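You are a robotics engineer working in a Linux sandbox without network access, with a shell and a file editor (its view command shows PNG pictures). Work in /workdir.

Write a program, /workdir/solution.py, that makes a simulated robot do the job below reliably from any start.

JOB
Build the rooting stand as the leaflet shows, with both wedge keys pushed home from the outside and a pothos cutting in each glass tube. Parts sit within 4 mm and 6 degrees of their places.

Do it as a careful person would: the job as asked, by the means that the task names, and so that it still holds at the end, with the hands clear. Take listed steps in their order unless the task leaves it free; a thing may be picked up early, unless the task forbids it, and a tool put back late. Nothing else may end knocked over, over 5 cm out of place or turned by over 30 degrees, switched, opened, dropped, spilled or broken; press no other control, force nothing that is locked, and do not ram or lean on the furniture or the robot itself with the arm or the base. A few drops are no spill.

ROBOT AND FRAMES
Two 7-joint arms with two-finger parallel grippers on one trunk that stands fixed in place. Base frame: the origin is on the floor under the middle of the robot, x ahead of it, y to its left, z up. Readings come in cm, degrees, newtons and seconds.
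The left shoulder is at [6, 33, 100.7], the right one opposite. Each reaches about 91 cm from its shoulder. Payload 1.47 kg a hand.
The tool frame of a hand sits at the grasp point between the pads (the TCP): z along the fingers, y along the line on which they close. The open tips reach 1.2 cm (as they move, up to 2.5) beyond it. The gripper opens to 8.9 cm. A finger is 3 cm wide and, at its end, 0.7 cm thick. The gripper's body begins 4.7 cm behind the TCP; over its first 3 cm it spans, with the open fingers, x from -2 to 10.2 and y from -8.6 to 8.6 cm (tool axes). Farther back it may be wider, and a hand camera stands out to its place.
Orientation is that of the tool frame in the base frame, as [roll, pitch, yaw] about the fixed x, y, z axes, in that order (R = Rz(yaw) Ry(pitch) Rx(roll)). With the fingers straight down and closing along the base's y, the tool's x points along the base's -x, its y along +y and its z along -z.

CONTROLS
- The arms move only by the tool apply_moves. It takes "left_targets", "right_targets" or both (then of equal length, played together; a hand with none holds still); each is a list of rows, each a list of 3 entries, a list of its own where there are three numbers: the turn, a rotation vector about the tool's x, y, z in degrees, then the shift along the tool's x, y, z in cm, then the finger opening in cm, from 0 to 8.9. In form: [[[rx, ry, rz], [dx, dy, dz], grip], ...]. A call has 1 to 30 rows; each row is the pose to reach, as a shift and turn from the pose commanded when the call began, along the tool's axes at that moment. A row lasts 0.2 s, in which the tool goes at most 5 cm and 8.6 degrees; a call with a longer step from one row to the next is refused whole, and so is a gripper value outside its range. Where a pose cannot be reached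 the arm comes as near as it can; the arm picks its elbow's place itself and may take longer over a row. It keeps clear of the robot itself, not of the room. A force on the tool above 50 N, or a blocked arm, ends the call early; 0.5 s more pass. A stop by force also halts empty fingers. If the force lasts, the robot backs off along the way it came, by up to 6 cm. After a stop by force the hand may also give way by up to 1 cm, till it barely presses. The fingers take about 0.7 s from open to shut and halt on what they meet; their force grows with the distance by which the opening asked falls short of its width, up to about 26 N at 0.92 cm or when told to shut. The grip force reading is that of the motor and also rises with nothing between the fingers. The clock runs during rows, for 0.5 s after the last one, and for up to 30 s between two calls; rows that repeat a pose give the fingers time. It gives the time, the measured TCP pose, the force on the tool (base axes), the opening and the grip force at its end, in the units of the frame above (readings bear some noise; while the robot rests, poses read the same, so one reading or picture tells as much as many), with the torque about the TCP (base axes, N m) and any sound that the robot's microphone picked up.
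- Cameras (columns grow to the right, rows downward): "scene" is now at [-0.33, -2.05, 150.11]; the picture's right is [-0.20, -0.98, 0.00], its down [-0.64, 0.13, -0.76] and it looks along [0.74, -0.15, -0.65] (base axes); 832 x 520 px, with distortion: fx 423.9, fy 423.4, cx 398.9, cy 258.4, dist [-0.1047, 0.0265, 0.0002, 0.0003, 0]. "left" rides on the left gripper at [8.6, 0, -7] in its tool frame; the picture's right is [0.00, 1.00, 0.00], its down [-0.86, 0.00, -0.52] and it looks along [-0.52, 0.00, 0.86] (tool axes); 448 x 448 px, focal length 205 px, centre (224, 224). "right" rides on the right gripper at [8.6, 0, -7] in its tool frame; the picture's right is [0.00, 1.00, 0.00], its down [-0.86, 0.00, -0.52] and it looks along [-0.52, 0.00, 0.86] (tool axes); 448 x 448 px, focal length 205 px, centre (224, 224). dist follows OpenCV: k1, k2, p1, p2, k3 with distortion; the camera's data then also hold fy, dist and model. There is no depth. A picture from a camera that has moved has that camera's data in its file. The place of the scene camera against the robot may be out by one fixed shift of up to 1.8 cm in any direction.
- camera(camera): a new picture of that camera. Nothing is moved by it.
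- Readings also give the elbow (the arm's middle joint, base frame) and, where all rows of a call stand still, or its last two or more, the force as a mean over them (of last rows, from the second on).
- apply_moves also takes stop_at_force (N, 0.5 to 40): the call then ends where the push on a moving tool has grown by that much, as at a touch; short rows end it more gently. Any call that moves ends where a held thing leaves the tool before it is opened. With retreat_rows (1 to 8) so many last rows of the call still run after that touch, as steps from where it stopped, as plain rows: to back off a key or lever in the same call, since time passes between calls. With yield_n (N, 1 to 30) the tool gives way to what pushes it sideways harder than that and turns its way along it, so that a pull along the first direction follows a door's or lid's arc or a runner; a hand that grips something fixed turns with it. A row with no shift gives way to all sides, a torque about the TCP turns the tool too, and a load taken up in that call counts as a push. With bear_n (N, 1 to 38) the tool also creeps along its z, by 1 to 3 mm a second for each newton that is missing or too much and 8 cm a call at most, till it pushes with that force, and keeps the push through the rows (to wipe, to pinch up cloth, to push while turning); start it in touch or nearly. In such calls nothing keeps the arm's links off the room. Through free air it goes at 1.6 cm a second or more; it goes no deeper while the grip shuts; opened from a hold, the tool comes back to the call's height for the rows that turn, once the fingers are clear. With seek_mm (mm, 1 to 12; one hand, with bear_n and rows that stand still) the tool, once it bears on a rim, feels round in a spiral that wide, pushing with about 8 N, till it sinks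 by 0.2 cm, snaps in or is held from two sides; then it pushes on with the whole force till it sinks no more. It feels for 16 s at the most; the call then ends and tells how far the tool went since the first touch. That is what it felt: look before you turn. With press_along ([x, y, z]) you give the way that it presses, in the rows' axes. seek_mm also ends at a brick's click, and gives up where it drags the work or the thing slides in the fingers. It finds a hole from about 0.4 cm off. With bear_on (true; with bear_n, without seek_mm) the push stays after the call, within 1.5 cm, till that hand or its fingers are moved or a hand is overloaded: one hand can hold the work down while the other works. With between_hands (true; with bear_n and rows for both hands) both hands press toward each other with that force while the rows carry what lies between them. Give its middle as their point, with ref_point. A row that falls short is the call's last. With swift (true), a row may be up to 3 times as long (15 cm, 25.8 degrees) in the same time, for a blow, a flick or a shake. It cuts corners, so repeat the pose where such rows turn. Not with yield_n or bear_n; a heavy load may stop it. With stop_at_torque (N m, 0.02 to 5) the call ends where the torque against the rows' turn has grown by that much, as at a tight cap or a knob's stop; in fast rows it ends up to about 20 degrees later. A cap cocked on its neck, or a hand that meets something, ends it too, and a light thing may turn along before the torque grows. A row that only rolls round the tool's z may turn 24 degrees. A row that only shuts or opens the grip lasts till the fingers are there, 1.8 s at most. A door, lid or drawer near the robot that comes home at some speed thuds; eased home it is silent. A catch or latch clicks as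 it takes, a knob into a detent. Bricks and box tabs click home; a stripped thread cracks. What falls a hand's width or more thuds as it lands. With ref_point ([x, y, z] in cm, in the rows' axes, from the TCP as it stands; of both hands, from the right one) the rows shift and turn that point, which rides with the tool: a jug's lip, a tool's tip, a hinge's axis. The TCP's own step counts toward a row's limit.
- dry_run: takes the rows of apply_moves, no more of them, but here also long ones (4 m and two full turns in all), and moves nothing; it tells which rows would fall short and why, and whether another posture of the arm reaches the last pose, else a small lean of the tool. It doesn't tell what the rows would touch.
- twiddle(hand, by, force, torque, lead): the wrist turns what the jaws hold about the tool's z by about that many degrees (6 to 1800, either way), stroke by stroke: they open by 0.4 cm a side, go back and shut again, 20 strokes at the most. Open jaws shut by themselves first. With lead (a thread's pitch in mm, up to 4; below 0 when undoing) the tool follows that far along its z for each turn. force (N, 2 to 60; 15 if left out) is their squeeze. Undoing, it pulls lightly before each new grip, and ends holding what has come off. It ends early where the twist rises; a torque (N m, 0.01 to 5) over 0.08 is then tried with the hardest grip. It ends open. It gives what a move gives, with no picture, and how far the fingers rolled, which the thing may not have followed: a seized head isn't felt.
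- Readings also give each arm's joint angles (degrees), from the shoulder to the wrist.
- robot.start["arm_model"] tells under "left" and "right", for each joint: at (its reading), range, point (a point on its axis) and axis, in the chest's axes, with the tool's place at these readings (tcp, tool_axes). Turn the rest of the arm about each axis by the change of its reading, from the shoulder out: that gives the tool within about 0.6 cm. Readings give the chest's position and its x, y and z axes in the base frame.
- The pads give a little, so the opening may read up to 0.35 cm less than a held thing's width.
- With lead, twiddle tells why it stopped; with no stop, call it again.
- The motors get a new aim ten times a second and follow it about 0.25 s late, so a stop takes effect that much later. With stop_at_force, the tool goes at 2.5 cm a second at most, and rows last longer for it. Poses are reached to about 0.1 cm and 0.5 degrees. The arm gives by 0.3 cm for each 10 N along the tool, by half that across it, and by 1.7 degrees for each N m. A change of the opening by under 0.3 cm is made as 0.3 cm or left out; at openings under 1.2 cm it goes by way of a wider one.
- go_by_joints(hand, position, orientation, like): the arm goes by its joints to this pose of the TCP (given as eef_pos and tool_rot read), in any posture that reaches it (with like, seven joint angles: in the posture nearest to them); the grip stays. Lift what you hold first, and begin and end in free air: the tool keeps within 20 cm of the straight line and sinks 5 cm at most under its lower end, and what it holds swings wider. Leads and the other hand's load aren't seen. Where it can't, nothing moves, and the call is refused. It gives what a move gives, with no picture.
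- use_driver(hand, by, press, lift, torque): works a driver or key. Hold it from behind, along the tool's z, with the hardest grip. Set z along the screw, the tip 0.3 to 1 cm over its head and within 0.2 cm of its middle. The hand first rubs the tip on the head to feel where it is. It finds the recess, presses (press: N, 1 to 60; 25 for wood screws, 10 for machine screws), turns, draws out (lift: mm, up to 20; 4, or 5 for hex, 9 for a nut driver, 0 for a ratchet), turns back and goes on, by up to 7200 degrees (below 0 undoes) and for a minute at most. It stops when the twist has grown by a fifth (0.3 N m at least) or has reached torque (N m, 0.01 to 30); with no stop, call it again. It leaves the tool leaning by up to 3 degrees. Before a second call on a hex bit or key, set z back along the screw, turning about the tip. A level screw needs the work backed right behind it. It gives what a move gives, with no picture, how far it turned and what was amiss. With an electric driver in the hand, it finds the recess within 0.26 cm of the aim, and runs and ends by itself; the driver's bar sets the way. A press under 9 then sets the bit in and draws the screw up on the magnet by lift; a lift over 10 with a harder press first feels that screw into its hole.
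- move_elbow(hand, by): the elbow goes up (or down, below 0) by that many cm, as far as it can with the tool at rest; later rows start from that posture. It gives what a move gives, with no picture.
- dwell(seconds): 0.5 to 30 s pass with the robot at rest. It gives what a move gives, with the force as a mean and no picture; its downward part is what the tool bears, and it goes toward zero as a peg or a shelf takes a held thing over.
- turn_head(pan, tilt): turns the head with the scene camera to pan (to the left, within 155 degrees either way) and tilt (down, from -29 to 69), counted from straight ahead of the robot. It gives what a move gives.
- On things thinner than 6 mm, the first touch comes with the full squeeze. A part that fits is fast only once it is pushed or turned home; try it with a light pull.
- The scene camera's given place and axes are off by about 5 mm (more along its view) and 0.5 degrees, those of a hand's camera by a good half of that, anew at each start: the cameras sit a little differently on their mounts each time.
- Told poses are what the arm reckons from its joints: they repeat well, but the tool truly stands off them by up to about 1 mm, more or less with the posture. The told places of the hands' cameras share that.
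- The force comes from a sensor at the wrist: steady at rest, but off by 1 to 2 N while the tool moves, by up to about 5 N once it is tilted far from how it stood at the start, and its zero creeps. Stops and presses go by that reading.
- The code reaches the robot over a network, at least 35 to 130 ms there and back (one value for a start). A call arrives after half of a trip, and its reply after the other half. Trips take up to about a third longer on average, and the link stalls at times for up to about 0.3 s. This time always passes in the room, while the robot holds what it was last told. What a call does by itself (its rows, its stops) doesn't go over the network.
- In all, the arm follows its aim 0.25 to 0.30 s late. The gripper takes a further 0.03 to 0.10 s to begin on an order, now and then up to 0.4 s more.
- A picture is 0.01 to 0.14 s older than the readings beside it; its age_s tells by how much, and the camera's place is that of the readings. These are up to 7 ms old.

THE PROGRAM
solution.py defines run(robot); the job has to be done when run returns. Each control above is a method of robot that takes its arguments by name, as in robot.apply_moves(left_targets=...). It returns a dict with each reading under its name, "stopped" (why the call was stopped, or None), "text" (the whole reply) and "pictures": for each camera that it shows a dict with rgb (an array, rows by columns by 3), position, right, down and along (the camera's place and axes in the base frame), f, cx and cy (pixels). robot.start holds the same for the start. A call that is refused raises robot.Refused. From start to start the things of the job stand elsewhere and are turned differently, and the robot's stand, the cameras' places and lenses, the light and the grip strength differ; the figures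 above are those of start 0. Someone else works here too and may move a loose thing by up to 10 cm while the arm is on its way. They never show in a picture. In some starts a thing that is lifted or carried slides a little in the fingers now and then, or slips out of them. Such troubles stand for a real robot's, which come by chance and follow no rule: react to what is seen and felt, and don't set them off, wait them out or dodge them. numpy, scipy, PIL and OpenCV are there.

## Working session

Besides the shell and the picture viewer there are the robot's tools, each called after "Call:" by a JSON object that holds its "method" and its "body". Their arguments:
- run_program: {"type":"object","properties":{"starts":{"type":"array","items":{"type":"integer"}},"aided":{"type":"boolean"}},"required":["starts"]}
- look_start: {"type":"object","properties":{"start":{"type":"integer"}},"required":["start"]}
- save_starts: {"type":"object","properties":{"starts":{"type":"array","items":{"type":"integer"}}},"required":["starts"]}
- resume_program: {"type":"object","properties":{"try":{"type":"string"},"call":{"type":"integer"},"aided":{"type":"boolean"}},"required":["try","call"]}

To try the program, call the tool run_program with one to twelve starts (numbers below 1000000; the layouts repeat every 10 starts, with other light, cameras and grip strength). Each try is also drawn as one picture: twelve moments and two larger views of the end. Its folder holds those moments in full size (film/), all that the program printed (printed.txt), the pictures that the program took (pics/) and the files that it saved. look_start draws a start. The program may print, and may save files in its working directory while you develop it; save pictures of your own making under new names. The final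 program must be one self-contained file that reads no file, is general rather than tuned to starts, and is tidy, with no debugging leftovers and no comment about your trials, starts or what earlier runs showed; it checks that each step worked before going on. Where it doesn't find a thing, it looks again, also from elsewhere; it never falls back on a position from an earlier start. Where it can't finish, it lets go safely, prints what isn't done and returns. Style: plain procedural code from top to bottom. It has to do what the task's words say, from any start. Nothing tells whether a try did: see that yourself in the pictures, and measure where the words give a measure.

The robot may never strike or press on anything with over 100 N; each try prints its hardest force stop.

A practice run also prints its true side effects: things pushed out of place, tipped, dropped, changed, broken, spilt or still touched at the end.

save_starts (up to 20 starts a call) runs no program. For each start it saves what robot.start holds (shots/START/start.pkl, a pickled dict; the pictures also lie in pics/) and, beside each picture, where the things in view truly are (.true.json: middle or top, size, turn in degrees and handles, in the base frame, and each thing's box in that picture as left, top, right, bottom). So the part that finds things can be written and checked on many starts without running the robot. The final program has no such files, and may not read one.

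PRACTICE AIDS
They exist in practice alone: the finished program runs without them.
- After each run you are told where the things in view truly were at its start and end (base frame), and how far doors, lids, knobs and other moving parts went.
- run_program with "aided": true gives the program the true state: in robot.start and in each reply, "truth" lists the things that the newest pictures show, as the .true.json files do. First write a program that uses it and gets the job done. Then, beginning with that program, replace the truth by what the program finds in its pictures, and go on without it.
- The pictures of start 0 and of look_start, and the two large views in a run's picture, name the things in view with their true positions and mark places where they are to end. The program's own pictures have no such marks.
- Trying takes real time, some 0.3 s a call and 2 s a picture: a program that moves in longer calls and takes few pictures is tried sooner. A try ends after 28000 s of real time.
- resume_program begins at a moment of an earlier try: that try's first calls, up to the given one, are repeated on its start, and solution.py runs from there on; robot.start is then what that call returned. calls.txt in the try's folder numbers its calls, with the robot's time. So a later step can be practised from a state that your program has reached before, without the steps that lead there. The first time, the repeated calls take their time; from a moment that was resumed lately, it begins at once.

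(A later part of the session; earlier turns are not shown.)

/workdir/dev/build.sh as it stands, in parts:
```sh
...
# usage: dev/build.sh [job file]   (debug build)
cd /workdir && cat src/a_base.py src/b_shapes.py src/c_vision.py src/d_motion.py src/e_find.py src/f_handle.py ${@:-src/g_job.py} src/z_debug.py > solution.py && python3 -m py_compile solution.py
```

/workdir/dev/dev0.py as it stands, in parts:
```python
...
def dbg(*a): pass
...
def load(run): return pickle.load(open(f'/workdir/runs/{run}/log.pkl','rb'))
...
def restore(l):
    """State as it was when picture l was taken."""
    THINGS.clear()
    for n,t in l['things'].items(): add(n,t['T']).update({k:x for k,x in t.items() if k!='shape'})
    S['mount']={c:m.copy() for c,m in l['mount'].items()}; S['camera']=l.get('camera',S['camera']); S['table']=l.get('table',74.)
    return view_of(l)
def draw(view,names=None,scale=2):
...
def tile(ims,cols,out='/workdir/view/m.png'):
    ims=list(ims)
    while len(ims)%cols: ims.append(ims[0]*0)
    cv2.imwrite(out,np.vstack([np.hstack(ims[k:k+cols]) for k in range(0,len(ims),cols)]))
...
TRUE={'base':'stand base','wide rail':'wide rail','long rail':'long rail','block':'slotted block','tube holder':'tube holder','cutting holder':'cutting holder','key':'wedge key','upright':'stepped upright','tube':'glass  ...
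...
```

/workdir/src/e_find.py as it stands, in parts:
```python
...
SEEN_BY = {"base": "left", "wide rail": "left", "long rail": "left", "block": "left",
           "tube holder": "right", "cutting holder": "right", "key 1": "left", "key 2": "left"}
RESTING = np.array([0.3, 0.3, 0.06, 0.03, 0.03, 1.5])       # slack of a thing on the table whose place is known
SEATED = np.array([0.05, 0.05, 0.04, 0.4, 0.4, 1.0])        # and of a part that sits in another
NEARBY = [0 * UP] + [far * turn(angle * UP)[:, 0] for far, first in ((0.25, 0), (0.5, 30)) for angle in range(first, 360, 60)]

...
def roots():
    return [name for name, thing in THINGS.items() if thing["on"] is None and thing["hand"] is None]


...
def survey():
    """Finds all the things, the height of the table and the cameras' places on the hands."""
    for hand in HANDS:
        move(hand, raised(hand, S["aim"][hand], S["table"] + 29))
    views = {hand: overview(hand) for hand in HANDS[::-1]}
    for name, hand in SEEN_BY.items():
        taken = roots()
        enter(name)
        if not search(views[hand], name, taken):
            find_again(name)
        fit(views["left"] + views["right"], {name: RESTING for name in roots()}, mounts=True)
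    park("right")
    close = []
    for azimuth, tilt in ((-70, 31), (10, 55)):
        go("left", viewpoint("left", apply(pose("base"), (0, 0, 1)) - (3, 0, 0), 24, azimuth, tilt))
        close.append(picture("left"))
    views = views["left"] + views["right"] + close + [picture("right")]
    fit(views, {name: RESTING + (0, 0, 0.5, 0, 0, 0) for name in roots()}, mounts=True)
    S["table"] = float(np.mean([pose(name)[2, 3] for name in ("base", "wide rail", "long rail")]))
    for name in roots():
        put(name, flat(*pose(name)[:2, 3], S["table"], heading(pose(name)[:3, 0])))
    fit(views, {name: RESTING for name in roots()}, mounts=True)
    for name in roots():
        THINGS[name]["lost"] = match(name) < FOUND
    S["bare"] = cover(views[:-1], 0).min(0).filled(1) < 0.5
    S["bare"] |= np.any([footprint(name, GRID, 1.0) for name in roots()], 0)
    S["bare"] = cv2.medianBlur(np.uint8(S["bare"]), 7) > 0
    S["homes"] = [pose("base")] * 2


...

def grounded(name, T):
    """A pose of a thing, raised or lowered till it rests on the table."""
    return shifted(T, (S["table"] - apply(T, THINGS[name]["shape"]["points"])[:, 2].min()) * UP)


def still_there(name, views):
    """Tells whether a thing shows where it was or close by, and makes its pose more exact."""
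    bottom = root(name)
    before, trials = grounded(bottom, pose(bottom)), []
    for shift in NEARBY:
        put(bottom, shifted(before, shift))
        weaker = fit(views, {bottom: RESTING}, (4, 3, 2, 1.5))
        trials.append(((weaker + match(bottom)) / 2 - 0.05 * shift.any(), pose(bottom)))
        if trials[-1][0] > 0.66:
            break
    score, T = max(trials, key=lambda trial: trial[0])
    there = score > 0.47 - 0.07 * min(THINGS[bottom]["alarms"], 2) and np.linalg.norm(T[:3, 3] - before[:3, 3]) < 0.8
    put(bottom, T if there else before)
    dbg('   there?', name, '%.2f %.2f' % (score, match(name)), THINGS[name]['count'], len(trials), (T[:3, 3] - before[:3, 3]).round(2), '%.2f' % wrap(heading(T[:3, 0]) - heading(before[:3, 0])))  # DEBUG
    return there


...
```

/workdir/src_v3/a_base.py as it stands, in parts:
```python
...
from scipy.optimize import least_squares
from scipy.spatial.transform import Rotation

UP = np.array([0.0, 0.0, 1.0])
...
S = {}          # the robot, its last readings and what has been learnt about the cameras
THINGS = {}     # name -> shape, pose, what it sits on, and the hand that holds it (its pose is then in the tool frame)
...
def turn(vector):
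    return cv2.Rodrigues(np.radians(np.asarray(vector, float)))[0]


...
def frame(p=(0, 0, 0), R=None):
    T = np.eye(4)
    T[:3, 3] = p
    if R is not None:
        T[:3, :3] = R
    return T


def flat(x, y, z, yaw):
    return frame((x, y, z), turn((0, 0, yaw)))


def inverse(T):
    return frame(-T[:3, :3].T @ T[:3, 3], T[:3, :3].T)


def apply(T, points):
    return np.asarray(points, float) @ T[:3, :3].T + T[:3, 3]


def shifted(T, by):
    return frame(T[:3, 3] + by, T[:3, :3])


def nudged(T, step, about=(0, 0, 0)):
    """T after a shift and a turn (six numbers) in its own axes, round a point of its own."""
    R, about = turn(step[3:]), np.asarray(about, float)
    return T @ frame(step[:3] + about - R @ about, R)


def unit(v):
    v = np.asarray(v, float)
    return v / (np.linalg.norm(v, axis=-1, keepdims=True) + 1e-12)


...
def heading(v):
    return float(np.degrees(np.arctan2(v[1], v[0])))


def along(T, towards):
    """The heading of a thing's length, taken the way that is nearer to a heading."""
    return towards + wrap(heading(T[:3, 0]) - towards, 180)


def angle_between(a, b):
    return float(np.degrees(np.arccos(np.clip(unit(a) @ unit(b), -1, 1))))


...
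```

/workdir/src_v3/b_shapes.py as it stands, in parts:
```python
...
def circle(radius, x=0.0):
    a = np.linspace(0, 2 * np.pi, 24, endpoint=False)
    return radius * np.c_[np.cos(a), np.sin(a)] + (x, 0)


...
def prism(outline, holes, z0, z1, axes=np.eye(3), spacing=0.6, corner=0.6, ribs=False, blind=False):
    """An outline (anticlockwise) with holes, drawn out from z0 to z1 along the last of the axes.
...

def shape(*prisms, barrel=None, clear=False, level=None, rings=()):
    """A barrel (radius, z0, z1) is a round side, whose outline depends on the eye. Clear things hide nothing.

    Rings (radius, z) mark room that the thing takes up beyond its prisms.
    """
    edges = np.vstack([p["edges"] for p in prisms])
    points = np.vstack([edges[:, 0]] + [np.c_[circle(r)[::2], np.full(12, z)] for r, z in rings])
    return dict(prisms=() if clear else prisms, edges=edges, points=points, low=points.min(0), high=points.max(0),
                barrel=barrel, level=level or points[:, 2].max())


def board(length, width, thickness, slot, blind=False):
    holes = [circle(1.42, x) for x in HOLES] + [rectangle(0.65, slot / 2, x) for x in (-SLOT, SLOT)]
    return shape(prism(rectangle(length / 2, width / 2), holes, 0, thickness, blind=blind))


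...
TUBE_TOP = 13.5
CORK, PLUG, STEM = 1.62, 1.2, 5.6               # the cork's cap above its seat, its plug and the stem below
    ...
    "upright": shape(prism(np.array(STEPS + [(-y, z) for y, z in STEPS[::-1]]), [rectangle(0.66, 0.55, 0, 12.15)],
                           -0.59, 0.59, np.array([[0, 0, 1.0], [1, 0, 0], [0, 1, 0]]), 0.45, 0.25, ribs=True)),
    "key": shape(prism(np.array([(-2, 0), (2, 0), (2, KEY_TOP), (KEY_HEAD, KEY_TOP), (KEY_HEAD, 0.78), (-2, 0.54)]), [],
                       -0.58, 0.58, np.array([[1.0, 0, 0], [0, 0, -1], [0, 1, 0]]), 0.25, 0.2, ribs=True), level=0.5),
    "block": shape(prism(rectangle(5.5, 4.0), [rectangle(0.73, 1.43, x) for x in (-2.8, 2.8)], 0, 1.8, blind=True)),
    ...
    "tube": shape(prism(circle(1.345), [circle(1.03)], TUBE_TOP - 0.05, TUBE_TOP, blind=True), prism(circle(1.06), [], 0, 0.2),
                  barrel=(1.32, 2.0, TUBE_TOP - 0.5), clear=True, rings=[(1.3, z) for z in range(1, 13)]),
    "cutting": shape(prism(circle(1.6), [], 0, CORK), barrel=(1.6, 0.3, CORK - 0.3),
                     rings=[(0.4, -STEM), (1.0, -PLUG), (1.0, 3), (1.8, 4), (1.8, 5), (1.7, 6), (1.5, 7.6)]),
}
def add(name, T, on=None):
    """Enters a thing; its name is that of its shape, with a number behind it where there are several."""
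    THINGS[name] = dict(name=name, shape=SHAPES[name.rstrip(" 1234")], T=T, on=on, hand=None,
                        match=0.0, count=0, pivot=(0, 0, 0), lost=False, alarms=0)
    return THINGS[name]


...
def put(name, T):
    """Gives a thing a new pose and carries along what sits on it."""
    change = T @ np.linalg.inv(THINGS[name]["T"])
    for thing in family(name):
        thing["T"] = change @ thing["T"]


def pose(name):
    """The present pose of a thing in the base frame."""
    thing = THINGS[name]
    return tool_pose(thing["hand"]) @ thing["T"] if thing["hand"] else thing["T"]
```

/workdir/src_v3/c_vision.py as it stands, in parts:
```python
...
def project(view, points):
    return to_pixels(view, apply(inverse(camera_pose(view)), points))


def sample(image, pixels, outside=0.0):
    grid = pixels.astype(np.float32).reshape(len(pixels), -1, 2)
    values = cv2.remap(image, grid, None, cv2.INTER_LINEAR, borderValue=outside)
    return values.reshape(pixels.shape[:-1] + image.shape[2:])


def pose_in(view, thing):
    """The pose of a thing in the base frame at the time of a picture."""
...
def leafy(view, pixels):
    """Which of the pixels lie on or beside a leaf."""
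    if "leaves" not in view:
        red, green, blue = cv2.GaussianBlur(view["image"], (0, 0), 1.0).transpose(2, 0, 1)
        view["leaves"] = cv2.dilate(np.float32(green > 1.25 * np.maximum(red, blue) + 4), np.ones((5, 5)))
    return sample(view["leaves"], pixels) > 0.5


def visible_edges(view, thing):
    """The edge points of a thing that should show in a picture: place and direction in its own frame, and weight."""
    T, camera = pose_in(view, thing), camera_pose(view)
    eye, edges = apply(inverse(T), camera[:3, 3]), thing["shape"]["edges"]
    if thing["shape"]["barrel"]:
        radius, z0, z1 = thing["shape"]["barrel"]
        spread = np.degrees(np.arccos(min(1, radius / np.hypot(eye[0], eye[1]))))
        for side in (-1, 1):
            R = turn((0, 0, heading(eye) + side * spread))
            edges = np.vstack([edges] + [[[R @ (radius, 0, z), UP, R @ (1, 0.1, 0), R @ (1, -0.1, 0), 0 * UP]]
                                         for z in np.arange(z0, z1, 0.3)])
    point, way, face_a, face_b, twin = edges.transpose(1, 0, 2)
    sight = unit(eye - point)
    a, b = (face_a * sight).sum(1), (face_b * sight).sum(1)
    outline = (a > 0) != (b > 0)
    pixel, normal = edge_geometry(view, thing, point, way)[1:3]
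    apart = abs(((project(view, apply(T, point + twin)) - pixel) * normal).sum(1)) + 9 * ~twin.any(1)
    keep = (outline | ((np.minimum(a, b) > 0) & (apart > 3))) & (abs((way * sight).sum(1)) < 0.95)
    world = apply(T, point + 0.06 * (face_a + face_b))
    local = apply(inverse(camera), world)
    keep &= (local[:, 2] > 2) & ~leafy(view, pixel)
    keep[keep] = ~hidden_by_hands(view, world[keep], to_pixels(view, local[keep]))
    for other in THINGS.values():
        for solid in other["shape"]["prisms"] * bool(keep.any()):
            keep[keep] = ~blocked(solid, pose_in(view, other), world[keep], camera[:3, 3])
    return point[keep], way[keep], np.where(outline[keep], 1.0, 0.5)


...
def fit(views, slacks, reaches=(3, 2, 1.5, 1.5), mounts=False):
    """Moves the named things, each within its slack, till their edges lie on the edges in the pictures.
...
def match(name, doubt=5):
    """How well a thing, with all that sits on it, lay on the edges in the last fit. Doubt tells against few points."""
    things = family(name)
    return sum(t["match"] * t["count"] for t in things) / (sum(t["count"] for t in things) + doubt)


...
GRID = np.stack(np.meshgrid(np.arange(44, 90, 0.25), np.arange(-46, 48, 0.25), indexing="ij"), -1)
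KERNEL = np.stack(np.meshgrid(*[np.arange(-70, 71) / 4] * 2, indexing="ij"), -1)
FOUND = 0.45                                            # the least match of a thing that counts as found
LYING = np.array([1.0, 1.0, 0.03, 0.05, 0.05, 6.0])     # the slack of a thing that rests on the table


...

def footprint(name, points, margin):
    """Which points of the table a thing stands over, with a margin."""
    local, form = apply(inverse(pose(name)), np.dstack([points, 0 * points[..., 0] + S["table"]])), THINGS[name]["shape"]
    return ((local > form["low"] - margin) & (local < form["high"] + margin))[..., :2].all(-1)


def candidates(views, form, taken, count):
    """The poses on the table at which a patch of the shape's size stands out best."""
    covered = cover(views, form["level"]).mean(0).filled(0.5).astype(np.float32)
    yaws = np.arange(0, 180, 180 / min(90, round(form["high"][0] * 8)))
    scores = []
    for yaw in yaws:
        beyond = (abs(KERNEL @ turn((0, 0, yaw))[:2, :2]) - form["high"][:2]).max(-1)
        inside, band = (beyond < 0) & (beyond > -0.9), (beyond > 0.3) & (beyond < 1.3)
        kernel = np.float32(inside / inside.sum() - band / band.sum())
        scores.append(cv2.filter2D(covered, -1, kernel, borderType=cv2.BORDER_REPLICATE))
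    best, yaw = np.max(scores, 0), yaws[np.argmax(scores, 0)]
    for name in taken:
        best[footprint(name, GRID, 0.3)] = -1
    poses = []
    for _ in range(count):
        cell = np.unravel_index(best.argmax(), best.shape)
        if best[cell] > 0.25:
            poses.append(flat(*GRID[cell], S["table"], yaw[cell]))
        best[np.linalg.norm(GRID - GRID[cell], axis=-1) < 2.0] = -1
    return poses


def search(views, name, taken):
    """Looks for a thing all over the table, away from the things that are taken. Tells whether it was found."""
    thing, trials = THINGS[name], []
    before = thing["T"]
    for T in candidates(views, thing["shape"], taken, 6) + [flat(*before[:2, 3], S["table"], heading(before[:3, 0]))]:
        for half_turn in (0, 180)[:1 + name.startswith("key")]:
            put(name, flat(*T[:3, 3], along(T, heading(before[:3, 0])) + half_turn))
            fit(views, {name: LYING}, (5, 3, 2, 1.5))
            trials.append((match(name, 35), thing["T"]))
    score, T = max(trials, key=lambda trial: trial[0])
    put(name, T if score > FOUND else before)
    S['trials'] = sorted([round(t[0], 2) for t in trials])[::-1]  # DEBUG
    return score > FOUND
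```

View /workdir/view/m.png

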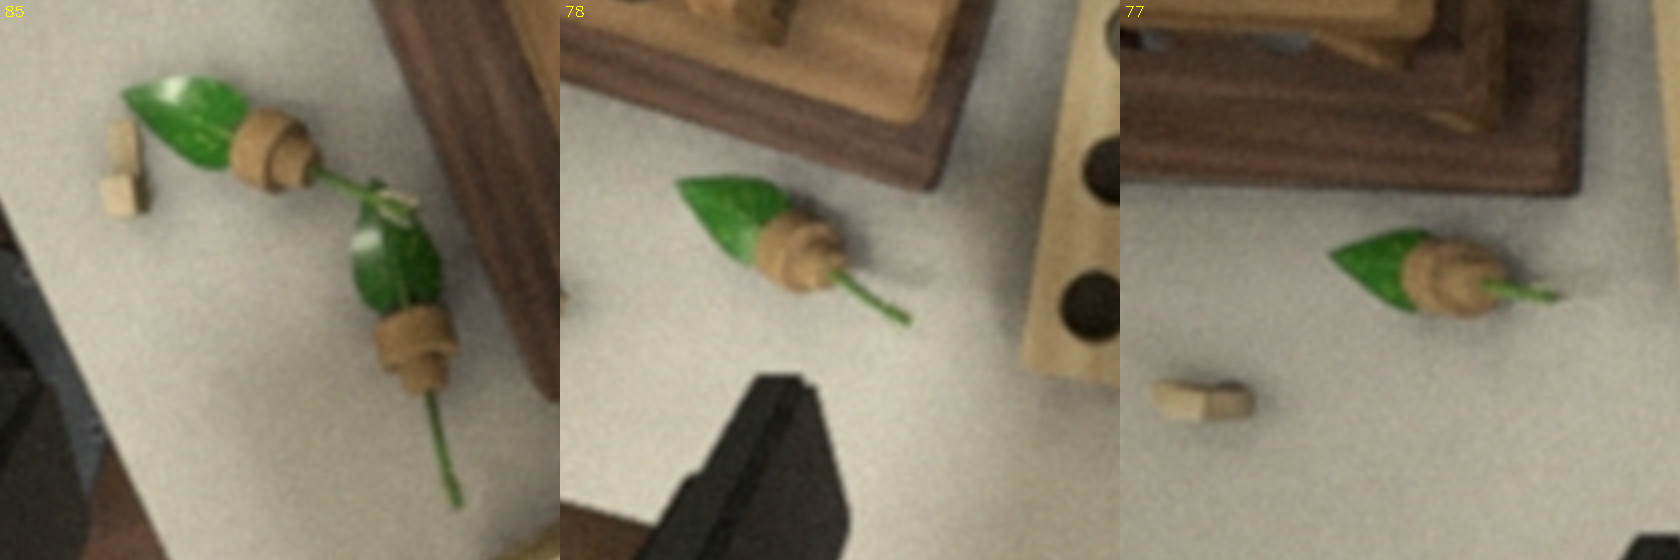

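```bash
cd /workdir && python3 - <<'E'
def sub(p, pairs):
    s=open(p).read()
    for a,b in pairs:
        assert a in s, (p,a[:60])
        s=s.replace(a,b)
    open(p,'w').write(s)
sub('src/a_base.py',[("from scipy.spatial.transform","from scipy.spatial import ConvexHull\nfrom scipy.spatial.transform")])
sub('src/b_shapes.py',[
('''def shape(*prisms, barrel=None, clear=False, level=None, rings=()):
    """A barrel (radius, z0, z1) is a round side, whose outline depends on the eye. Clear things hide nothing.

    Rings (radius, z) mark room that the thing takes up beyond its prisms.
    """''','''def shape(*prisms, barrels=(), clear=False, level=None, rings=(), falls=()):
    """Barrels (radius, z0, z1) are round sides, whose outline depends on the eye. Clear things hide nothing.

    Rings (radius, z) mark room that the thing takes up beyond its prisms. Falls are the turns after which it can lie.
    """'''),
('''                barrel=barrel, level=level or points[:, 2].max())''','''                barrels=barrels, level=level or points[:, 2].max(), falls=[turn(fall) for fall in falls])'''),
('''0, thickness, blind=blind))''','''0, thickness, blind=blind), falls=[(0, 0, 0)][blind:])'''),
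('''0.45, 0.25, ribs=True)),''','''0.45, 0.25, ribs=True),
                     falls=[(0, 0, 0), (0, -90, 0)]),'''),
('''0.25, 0.2, ribs=True), level=0.5),''','''0.25, 0.2, ribs=True), level=0.5,
                 falls=[(0, 0, 0), (90, 0, 0), (-90, 0, 0), (0, 90, 0), (0, 180, 0), (0, 143, 0)]),'''),
('''barrel=(1.32, 2.0, TUBE_TOP - 0.5), clear=True, rings=[(1.3, z) for z in range(1, 13)]),''','''barrels=[(1.32, 2.0, TUBE_TOP - 0.5)], clear=True, rings=[(1.3, z) for z in range(1, 13)],
                  falls=[(0, -90, 0)]),'''),
('''    "cutting": shape(prism(circle(1.6), [], 0, CORK), barrel=(1.6, 0.3, CORK - 0.3),
''','''    "cutting": shape(prism(circle(1.6), [], 0, CORK), prism(circle(0.98), [], -PLUG, 0), falls=[(0, -90, 0), (0, -115, 0)],
                     barrels=[(1.6, 0.3, CORK - 0.3), (0.19, -STEM + 0.5, -PLUG - 0.3)],
'''),
("lost=False, alarms=0)","lost=False, alarms=0, slots={})"),
])
sub('src/c_vision.py',[
('''def visible_edges(view, thing):''','''def with_flanks(form, eye):
    """The edge points of a shape, with the outline that its round sides have for an eye."""
    edges = [form["edges"]]
    for (radius, z0, z1), side in product(form["barrels"], (-1, 1)):
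        R = turn(UP * (heading(eye) + side * np.degrees(np.arccos(min(1, radius / np.hypot(eye[0], eye[1]))))))
        edges += [[[R @ (radius, 0, z), UP, R @ (1, 0.1, 0), R @ (1, -0.1, 0), 0 * UP]] for z in np.arange(z0, z1, 0.3)]
    return np.vstack(edges)


def visible_edges(view, thing):'''),
('''    eye, edges = apply(inverse(T), camera[:3, 3]), thing["shape"]["edges"]
    if thing["shape"]["barrel"]:
        radius, z0, z1 = thing["shape"]["barrel"]
        spread = np.degrees(np.arccos(min(1, radius / np.hypot(eye[0], eye[1]))))
        for side in (-1, 1):
            R = turn((0, 0, heading(eye) + side * spread))
            edges = np.vstack([edges] + [[[R @ (radius, 0, z), UP, R @ (1, 0.1, 0), R @ (1, -0.1, 0), 0 * UP]]
                                         for z in np.arange(z0, z1, 0.3)])
    point, way, face_a, face_b, twin = edges.transpose(1, 0, 2)
''','''    eye = apply(inverse(T), camera[:3, 3])
    point, way, face_a, face_b, twin = with_flanks(thing["shape"], eye).transpose(1, 0, 2)
'''),
('''    keep &= (local[:, 2] > 2) & ~leafy(view, pixel)
''','''    stem = point[:, 2] < -PLUG
    keep &= (local[:, 2] > 2) & (stem | ~leafy(view, pixel))
'''),
('''def footprint(name, points, margin):
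    """Which points of the table a thing stands over, with a margin."""
    local, form = apply(inverse(pose(name)), np.dstack([points, 0 * points[..., 0] + S["table"]])), THINGS[name]["shape"]
    return ((local > form["low"] - margin) & (local < form["high"] + margin))[..., :2].all(-1)
''','''def beyond(name, T, grid):
    """How far the cells of a grid lie outside the patch that a thing with pose T stands over."""
    sides = ConvexHull(apply(T, THINGS[name]["shape"]["points"])[:, :2]).equations
    return (grid @ sides[:, :2].T + sides[:, 2]).max(-1)


def footprint(name, margin):
    return (beyond(name, pose(name), GRID) < margin) & ~np.bool_(THINGS[name]["lost"])
'''),
('''        beyond = (abs(KERNEL @ turn((0, 0, yaw))[:2, :2]) - form["high"][:2]).max(-1)
        inside, band = (beyond < 0) & (beyond > -0.9), (beyond > 0.3) & (beyond < 1.3)
''','''        off = (abs(KERNEL @ turn((0, 0, yaw))[:2, :2]) - form["high"][:2]).max(-1)
        inside, band = (off < 0) & (off > -0.9), (off > 0.3) & (off < 1.3)
'''),
("footprint(name, GRID, 0.3)","footprint(name, 0.3)"),
])
s=open('src/c_vision.py').read()
s=s[:s.index("def search(views, name, taken):")]+'''def strange_edges(view, name):
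    """For each pixel, the direction of the edges near it (as a doubled angle), save those of the other known things."""
    light = np.log(cv2.GaussianBlur(view["image"], (0, 0), 0.7) + 25)
    dy, dx = np.gradient(light, axis=(0, 1))
    field = np.dstack([(dx * dx - dy * dy).sum(2), (2 * dx * dy).sum(2)]) / ((dx * dx + dy * dy).sum(2)[..., None] + 0.003)
    for thing in THINGS.values():
        point, way, _ = visible_edges(view, thing)
        for ends in project(view, apply(pose_in(view, thing), point[:, None] + way[:, None] * [[-0.3], [0.3]])):
            if thing["name"] != name:
                cv2.line(field, *np.round(ends).astype(int).tolist(), (0, 0), 4)
    return np.float32(field)


def fallen_poses(views, name, near):
    """Likely poses of a thing that has fallen near a place, any way up, on the table or on other things.

    Random poses are let down onto what is there; those whose edges show best are kept and varied, ever more finely.
    """
    form, random, ground = THINGS[name]["shape"], np.random.default_rng(), np.full(GRID.shape[:2], S["table"], np.float32)
    for thing in THINGS.values():
        if thing["name"] != name and not thing["hand"]:
            top = apply(thing["T"], thing["shape"]["points"])[:, 2].max()
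            ground = np.maximum(ground, np.float32(top * footprint(thing["name"], -0.3)))
    fields, size, poses = [strange_edges(view, name) for view in views], np.abs(form["points"]).max(), []
    for fall in form["falls"]:
        edges = with_flanks(form, 30 * fall[2])
        edges = edges[(edges[:, 2:4] @ fall[2]).max(1) > -0.01 + 0.3 * edges[:, 4].any(1)]
        edges, hull = random.permutation(edges)[:50], random.permutation(form["edges"][:, 0])[:60]
        middle = edges[:, 0].mean(0)
        point, way, hull = ((p @ fall.T).astype(np.float32) for p in (edges[:, 0] - middle, edges[:, 1], hull - middle))
        x = random.normal(size=(30000, 5)) * (8, 8, 9, 7, 400) + (*near[:2], 0, 0, 0)
        x[::2, 2:4] = 0
        for blur in (3.5, 2.8, 2.2, 1.6, 1.2):
            R = np.float32(Rotation.from_euler("xyz", x[:, 2:], degrees=True).as_matrix().transpose(0, 2, 1))
            place, under = np.float32(np.c_[x[:, :2], 0 * x[:, 0]])[:, None], hull @ R
            cells = ((under + place)[..., :2] - GRID[0, 0])[..., ::-1] * 4
            place[:, 0, 2] = (sample(ground, cells, S["table"]) - under[..., 2]).max(1)
            world, ways, score = point @ R + place, way @ R, 0
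            for view, field in zip(views, fields):
                pixel = project(view, world)
                u, v = np.moveaxis(unit(project(view, world + 0.1 * ways) - pixel), -1, 0)
                found = sample(cv2.GaussianBlur(field, (0, 0), blur), pixel)
                score += (found[..., 0] * (v * v - u * u) - found[..., 1] * 2 * u * v).mean(1)
            best = x[np.argsort(-score)[:3000]]
            kept = np.argsort(-score)[np.sort(np.unique(np.round(best[:, [0, 1, 4]] / (1.5, 1.5, 30)), axis=0, return_index=True)[1])]
            spread = blur * np.array([0.12, 0.12, 2, 1.2, 9 / size])
            x = np.repeat(x[kept[:int(30 * blur)]], 80, 0) + random.normal(size=(80 * len(kept[:int(30 * blur)]), 5)) * spread * (np.arange(80 * len(kept[:int(30 * blur)])) % 80 > 0)[:, None]
        poses += [frame(place[k, 0], R[k].T @ fall) @ frame(-middle) for k in kept[:4]]
    return poses


def resting(name, slack):
    """A slack that is given in the table's axes, in those of a thing."""
    return (slack.reshape(2, 3) @ abs(pose(name)[:3, :3])).ravel()


def grounded(name, T):
    """A pose of a thing, raised or lowered till it rests on the table, unless it lies on something else."""
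    lift = apply(T, THINGS[name]["shape"]["edges"][:, 0])[:, 2].min() - S["table"]
    return shifted(T, -lift * UP * (lift < 0.6))


def levelled(name, T):
    """A pose of a thing, tipped to the nearest way in which it can lie on a level top."""
    up = max((fall[2] for fall in THINGS[name]["shape"]["falls"]), key=lambda up: up @ T[2, :3])
    axis = unit(np.cross(up, T[2, :3])) * angle_between(up, T[2, :3])
    return nudged(T, np.r_[0, 0, 0, axis], THINGS[name]["shape"]["points"].mean(0))


def search(views, name, taken, fallen=False):
    """Looks for a thing all over the table, away from the things that are taken. Tells whether it was found.

    One that may have fallen is also looked for lying about, and in the slots into which it may have dropped.
    """
    thing, before = THINGS[name], pose(name)

    def trial(T, slack, on=None):
        put(name, T)
        fit(views, {name: resting(name, slack)}, (5, 3, 2, 1.5))
        return match(name, 35) - 0.05 * (slack is ASKEW), thing["T"], on

    trials = [trial(pose(on) @ local, SEATED, on) for on, local in thing["slots"].items() if fallen]
    if name in SEEN_BY:
        for T in candidates(views, thing["shape"], taken, 6) + [flat(*before[:2, 3], S["table"], heading(before[:3, 0]))]:
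            for half_turn in (0, 180)[:1 + name.startswith("key")]:
                trials.append(trial(flat(*T[:3, 3], along(T, heading(before[:3, 0])) + half_turn), LYING))
    if fallen and thing["shape"]["falls"] and max(trials, key=lambda t: t[0], default=[0])[0] < 0.75:
        for T in fallen_poses(views, name, before[:3, 3]):
            trials.append(trial(T, ASKEW))
            trials.append(trial(grounded(name, levelled(name, thing["T"])), LYING))
    score, T, on = max(trials, key=lambda t: t[0])
    put(name, T if score > FOUND else before)
    thing.update(lost=score <= FOUND, on=on if score > FOUND else None)
    S['trials'] = sorted([round(t[0], 2) for t in trials])[::-1][:8]  # DEBUG
    return score > FOUND
'''
s=s.replace('''LYING = np.array([1.0, 1.0, 0.03, 0.05, 0.05, 6.0])     # the slack of a thing that rests on the table
''','''RESTING = np.array([0.3, 0.3, 0.06, 0.03, 0.03, 1.5])   # the slack of a thing on the table whose place is known,
LYING = np.array([1.0, 1.0, 0.03, 0.05, 0.05, 6.0])     # of one whose place is a guess,
ASKEW = np.array([0.6, 0.6, 0.6, 5.0, 5.0, 5.0])        # of one that may lie on something else,
SEATED = np.array([0.05, 0.05, 0.04, 0.4, 0.4, 1.0])    # and of a part that sits in another
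''')
open('src/c_vision.py','w').write(s)
s=open('src/e_find.py').read()
a=s.index("RESTING = np"); b=s.index("NEARBY =")
s=s[:a]+s[b:]
a=s.index("def grounded("); b=s.index("def still_there")
s=s[:a]+s[b:]
s=s.replace("footprint(name, GRID, 1.0)","footprint(name, 1.0)")
open('src/e_find.py','w').write(s)
E
cat > dev/fall.py <<'E'
# the search for fallen things on logged drops
exec(open('/workdir/dev/dev0.py').read())
import re,glob
def cases(run):
    for line in open(f'/workdir/runs/{run}/dbg.txt'):
        m=re.match(r'DATA (.*?) (\d+) \[(.*)\]',line)
        if m: yield run,m.group(1),int(m.group(2)),np.array([float(x) for x in m.group(3).split()])
C=[c for p in sys.argv[1:] for f in sorted(glob.glob(f'/workdir/runs/{p}*')) for c in cases(f.split('/')[-1])]
if '019' in sys.argv: C.append(('017_start66','long rail',12,np.array([55.7,8.6,78])))
ims=[]
for run,name,k,near in C:
    L=load(run); V=[restore(l) for l in L[k:k+3]]; t=THINGS[name]
    for x in THINGS.values(): x.setdefault('slots',{})
    t['slots']={t['on']:inverse(pose(t['on']))@t['T']} if t['on'] else t['slots']
    t.update(on=None,lost=True,T=flat(*near[:2],-100,90))
    t0=time.process_time(); ok=search(V,name,[n for n in roots() if n!=name],True); dt=time.process_time()-t0
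    f=t['shape']; c=apply(t['T'],(f['low']+f['high'])/2)
    tr=[x for v in V for x in v['truth'] if x['name']==TRUE[name.rstrip(' 1234')]]; b=min(tr,key=lambda x:np.linalg.norm(c-x['centre']))
    print(run[-2:],name,ok,t['on'],S['trials'][:5],c.round(1),'tilt %.0f'%angle_between(t['T'][:3,2],UP),'| true',b['centre'],b['tilt'],'t %.1f'%dt)
    v=max(V,key=lambda v:len(visible_edges(v,t)[0])); px=project(v,c[None])[0]; im=draw(v,[name],2)
    im=np.pad(im,((200,200),(200,200),(0,0))); x,y=np.clip((px*2+200).astype(int),130,1160); ims.append(im[y-130:y+130,x-130:x+130])
tile(ims,5)
E
python3 dev/fall.py 019
```

```text
80 long rail True None [0.89, 0.87, 0.67, 0.57, 0.49] [50.8  9.7 74.6] tilt 0 | true [50.8, 9.7, 74.7] 0 t 0.9
81 key 1 True None [0.81, 0.57, 0.53, 0.53, 0.51] [56.4  4.7 75.2] tilt 0 | true [56.3, 4.9, 75.2] 0 t 0.6
81 key 2 True None [0.85, 0.57, 0.51, 0.47, 0.45] [56.4  4.8 75.2] tilt 0 | true [56.3, 4.9, 75.2] 0 t 0.6
81 tube 1 True None [0.46, 0.3, 0.27, 0.27, 0.26] [89.8 -0.6 77.1] tilt 77 | true [78.3, -17.6, 81.3] 0 t 1.4
81 tube 3 False None [0.42, 0.42, 0.41, 0.28, 0.28] [ 70.4  -3.8 -93.2] tilt 0 | true [79.6, -11.2, 76.6] 101 t 1.3
81 cutting 1 True None [0.53, 0.52, 0.5, 0.48, 0.46] [61.3 -6.7 75.7] tilt 115 | true [61.2, -6.7, 75.6] 116 t 2.4
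81 cutting 2 True None [0.49, 0.49, 0.47, 0.47, 0.47] [59.1  2.5 75.5] tilt 115 | true [59.1, 2.4, 75.6] 113 t 2.3
84 key 1 True None [0.69, 0.48, 0.45, 0.44, 0.37] [57.  24.9 75.1] tilt 0 | true [57.0, 24.8, 75.2] 0 t 6.6
84 key 2 True None [0.73, 0.72, 0.71, 0.71, 0.71] [56.  24.9 75.1] tilt 0 | true [56.1, 24.8, 75.2] 0 t 6.6
84 tube 1 True None [0.68, 0.62, 0.61, 0.42, 0.31] [ 89.5 -14.5  76.9] tilt 90 | true [72.9, -17.6, 81.3] 0 t 1.3
84 tube 3 True tube holder [0.53, 0.49, 0.44, 0.44, 0.37] [ 67.6 -18.2  81.3] tilt 0 | true [67.5, -18.2, 81.3] 0 t 1.3
84 cutting 1 False None [0.45, 0.43, 0.42, 0.38, 0.37] [ 71.4  10.9 -99. ] tilt 0 | true [80.9, 10.7, 75.6] 90 t 2.4
84 cutting 2 False None [0.44, 0.42, 0.38, 0.38, 0.38] [ 59.4 -27.7 -99. ] tilt 0 | true [80.9, 10.7, 75.6] 90 t 2.3
66 long rail True None [0.77, 0.77, 0.77, 0.77, 0.73] [58.6  8.  76. ] tilt 0 | true [58.6, 8.0, 76.0] 0 t 2.2
```

```bash
cd /workdir && ls && wc -l src/* && cat dev/build.sh && cat src/a_base.py src/b_shapes.py
```

```text
__pycache__
dev
pics
runs
shots
solution.py
src
src_v1
src_v2
src_v3
start0
view
   90 src/a_base.py
  128 src/b_shapes.py
  396 src/c_vision.py
  176 src/d_motion.py
  161 src/e_find.py
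  311 src/f_handle.py
  268 src/g_job.py
   71 src/z_debug.py
 1601 total
#!/bin/sh
# usage: dev/build.sh [job file]   (debug build)
cd /workdir && cat src/a_base.py src/b_shapes.py src/c_vision.py src/d_motion.py src/e_find.py src/f_handle.py ${@:-src/g_job.py} src/z_debug.py > solution.py && python3 -m py_compile solution.py
"""Builds the rooting stand: uprights, two rails, wedge keys, glass tubes and cuttings.

Lengths are in cm and angles in degrees. Poses are 4 x 4 matrices in the base frame.
"""
from itertools import product

import cv2
import numpy as np
from scipy.optimize import least_squares
from scipy.spatial import ConvexHull
from scipy.spatial.transform import Rotation

UP = np.array([0.0, 0.0, 1.0])
HANDS = ("left", "right")
FULL_OPEN = 8.9

S = {}          # the robot, its last readings and what has been learnt about the cameras
THINGS = {}     # name -> shape, pose, what it sits on, and the hand that holds it (its pose is then in the tool frame)


class Trouble(Exception):
    """A step did not go as planned."""


# ---------------------------------------------------------------- poses

def turn(vector):
    return cv2.Rodrigues(np.radians(np.asarray(vector, float)))[0]


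def turn_of(R):
    return Rotation.from_matrix(R).as_rotvec(degrees=True)


def frame(p=(0, 0, 0), R=None):
    T = np.eye(4)
    T[:3, 3] = p
    if R is not None:
        T[:3, :3] = R
    return T


def flat(x, y, z, yaw):
    return frame((x, y, z), turn((0, 0, yaw)))


def inverse(T):
    return frame(-T[:3, :3].T @ T[:3, 3], T[:3, :3].T)


def apply(T, points):
    return np.asarray(points, float) @ T[:3, :3].T + T[:3, 3]


def shifted(T, by):
    return frame(T[:3, 3] + by, T[:3, :3])


def nudged(T, step, about=(0, 0, 0)):
    """T after a shift and a turn (six numbers) in its own axes, round a point of its own."""
    R, about = turn(step[3:]), np.asarray(about, float)
    return T @ frame(step[:3] + about - R @ about, R)


def unit(v):
    v = np.asarray(v, float)
    return v / (np.linalg.norm(v, axis=-1, keepdims=True) + 1e-12)


def wrap(angle, period=360.0):
    return (angle + period / 2) % period - period / 2


def heading(v):
    return float(np.degrees(np.arctan2(v[1], v[0])))


def along(T, towards):
    """The heading of a thing's length, taken the way that is nearer to a heading."""
    return towards + wrap(heading(T[:3, 0]) - towards, 180)


def angle_between(a, b):
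    return float(np.degrees(np.arccos(np.clip(unit(a) @ unit(b), -1, 1))))


def tool_axes(azimuth, tilt):
    """Fingers down, then swung out towards the azimuth by the tilt, with the camera on the upper side."""
    return turn((0, 0, azimuth)) @ turn((0, -tilt, 0)) @ np.diag([1.0, -1.0, -1.0])


# ---------------------------------------------------------------- shapes
# Every shape is a set of prisms. Points along their edges are what is matched to the pictures.

CELL = 0.04


def rectangle(half_x, half_y, x=0.0, y=0.0):
    return np.array([(-half_x, -half_y), (half_x, -half_y), (half_x, half_y), (-half_x, half_y)]) + (x, y)


def circle(radius, x=0.0):
    a = np.linspace(0, 2 * np.pi, 24, endpoint=False)
    return radius * np.c_[np.cos(a), np.sin(a)] + (x, 0)


def ring_samples(ring, spacing, corner):
    """Points on a closed line with its direction there; lines of many corners are circles."""
    after, before = np.roll(ring, -1, 0), np.roll(ring, 1, 0)
    if len(ring) >= 24:
        return ring, unit(after - before)
    points, ways = [], []
    for a, b in zip(ring, after):
        length = np.linalg.norm(b - a)
        margin = min(corner, 0.35 * length) / length
        count = max(2, round(length / spacing))
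        points += [a + (b - a) * t for t in np.linspace(margin, 1 - margin, count)]
        ways += [unit(b - a)] * count
    return np.array(points), np.array(ways)


def prism(outline, holes, z0, z1, axes=np.eye(3), spacing=0.6, corner=0.6, ribs=False, blind=False):
    """An outline (anticlockwise) with holes, drawn out from z0 to z1 along the last of the axes.

    An edge point holds its place, its direction, the normals of its two faces and the way to its twin
    on the other side of the prism.
    """
    rows = []
    for ring, inner in [(outline, False)] + [(h[::-1], True) for h in holes]:
        points, ways = ring_samples(ring, spacing * (0.7 if inner else 1), 0.22 if inner else corner)
        for z, face in ((z1, UP), (z0, -UP))[:1 if inner and blind else 2]:
            twin = face * (z0 - z1) * (not (inner and blind))
            rows += [np.r_[p, z, w, 0, face, w[1], -w[0], 0, twin] for p, w in zip(points, ways)]
        for a, b, c in zip(np.roll(ring, 1, 0), ring, np.roll(ring, -1, 0)):
            u, v = unit(b - a), unit(c - b)
            if ribs and u[0] * v[1] - u[1] * v[0] > 0.5:
                rows += [np.r_[b, z, UP, u[1], -u[0], 0, v[1], -v[0], 0, 0, 0, 0] for z in np.linspace(z0, z1, 7)[1:-1]]
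    low, high = np.min(outline, 0), np.max(outline, 0)
    mask = np.zeros(np.ceil((high - low) / CELL).astype(int)[::-1] + 1, np.uint8)
    for ring, value in [(outline, 1)] + [(h, 0) for h in holes]:
        cv2.fillPoly(mask, [np.round((ring - low) / CELL).astype(np.int32)], value)
    return dict(edges=np.array(rows).reshape(-1, 5, 3) @ axes.T, axes=axes, mask=mask,
                low=np.r_[low, z0], high=np.r_[high, z1])


def shape(*prisms, barrels=(), clear=False, level=None, rings=(), falls=()):
    """Barrels (radius, z0, z1) are round sides, whose outline depends on the eye. Clear things hide nothing.

    Rings (radius, z) mark room that the thing takes up beyond its prisms. Falls are the turns after which it can lie.
    """
    edges = np.vstack([p["edges"] for p in prisms])
    points = np.vstack([edges[:, 0]] + [np.c_[circle(r)[::2], np.full(12, z)] for r, z in rings])
    return dict(prisms=() if clear else prisms, edges=edges, points=points, low=points.min(0), high=points.max(0),
                barrels=barrels, level=level or points[:, 2].max(), falls=[turn(fall) for fall in falls])


def board(length, width, thickness, slot, blind=False):
    holes = [circle(1.42, x) for x in HOLES] + [rectangle(0.65, slot / 2, x) for x in (-SLOT, SLOT)]
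    return shape(prism(rectangle(length / 2, width / 2), holes, 0, thickness, blind=blind), falls=[(0, 0, 0)][blind:])


HOLES = np.array([-7.2, -2.4, 2.4, 7.2])        # along the base and the rails
SLOT, WEB = 11.2, 1.95                          # the slots' place, and the wood between two holes
RACK_HOLES = np.array([-8.1, -2.7, 2.7, 8.1])   # along the two holders
BASE_TOP, RAIL = 2.4, 1.27
TENON, WIDE_STEP, LONG_STEP, UPRIGHT_TOP = 1.5, 5.0, 10.7, 14.88
KEY_HEAD, KEY_TOP = 0.42, 2.4                   # where the head begins along the key, and its height
TUBE_TOP = 13.5
CORK, PLUG, STEM = 1.62, 1.2, 5.6               # the cork's cap above its seat, its plug and the stem below

STEPS = [(1.28, 0), (1.28, TENON), (2.6, TENON), (2.6, WIDE_STEP), (1.78, WIDE_STEP), (1.78, LONG_STEP - 0.15),
         (1.63, LONG_STEP), (1.28, LONG_STEP), (1.28, UPRIGHT_TOP - 0.45), (1.04, UPRIGHT_TOP)]
SHAPES = {
    "base": board(28.0, 9.2, BASE_TOP, 2.7, blind=True),
    "wide rail": board(27.0, 5.6, RAIL, 3.7),
    "long rail": board(31.2, 4.6, RAIL, 2.7),
    "upright": shape(prism(np.array(STEPS + [(-y, z) for y, z in STEPS[::-1]]), [rectangle(0.66, 0.55, 0, 12.15)],
                           -0.59, 0.59, np.array([[0, 0, 1.0], [1, 0, 0], [0, 1, 0]]), 0.45, 0.25, ribs=True),
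                     falls=[(0, 0, 0), (0, -90, 0)]),
    "key": shape(prism(np.array([(-2, 0), (2, 0), (2, KEY_TOP), (KEY_HEAD, KEY_TOP), (KEY_HEAD, 0.78), (-2, 0.54)]), [],
                       -0.58, 0.58, np.array([[1.0, 0, 0], [0, 0, -1], [0, 1, 0]]), 0.25, 0.2, ribs=True), level=0.5,
                 falls=[(0, 0, 0), (90, 0, 0), (-90, 0, 0), (0, 90, 0), (0, 180, 0), (0, 143, 0)]),
    "block": shape(prism(rectangle(5.5, 4.0), [rectangle(0.73, 1.43, x) for x in (-2.8, 2.8)], 0, 1.8, blind=True)),
    "tube holder": shape(prism(rectangle(11.0, 2.6), [circle(1.48, x) for x in RACK_HOLES], 0, 3.0, blind=True)),
    "cutting holder": shape(prism(rectangle(11.6, 2.6), [], 6.6, 7.4), prism(rectangle(11.6, 2.6), [], 0, 0.8)),
    "tube": shape(prism(circle(1.345), [circle(1.03)], TUBE_TOP - 0.05, TUBE_TOP, blind=True), prism(circle(1.06), [], 0, 0.2),
                  barrels=[(1.32, 2.0, TUBE_TOP - 0.5)], clear=True, rings=[(1.3, z) for z in range(1, 13)],
                  falls=[(0, -90, 0)]),
    "cutting": shape(prism(circle(1.6), [], 0, CORK), prism(circle(0.98), [], -PLUG, 0), falls=[(0, -90, 0), (0, -115, 0)],
                     barrels=[(1.6, 0.3, CORK - 0.3), (0.19, -STEM + 0.5, -PLUG - 0.3)],
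                     rings=[(0.4, -STEM), (1.0, -PLUG), (1.0, 3), (1.8, 4), (1.8, 5), (1.7, 6), (1.5, 7.6)]),
}


def add(name, T, on=None):
    """Enters a thing; its name is that of its shape, with a number behind it where there are several."""
    THINGS[name] = dict(name=name, shape=SHAPES[name.rstrip(" 1234")], T=T, on=on, hand=None,
                        match=0.0, count=0, pivot=(0, 0, 0), lost=False, alarms=0, slots={})
    return THINGS[name]


def family(name):
    """A thing and all that sits on it."""
    return [THINGS[name]] + [t for child in THINGS.values() if child["on"] == name for t in family(child["name"])]


def put(name, T):
    """Gives a thing a new pose and carries along what sits on it."""
    change = T @ np.linalg.inv(THINGS[name]["T"])
    for thing in family(name):
        thing["T"] = change @ thing["T"]


def pose(name):
    """The present pose of a thing in the base frame."""
    thing = THINGS[name]
    return tool_pose(thing["hand"]) @ thing["T"] if thing["hand"] else thing["T"]
```

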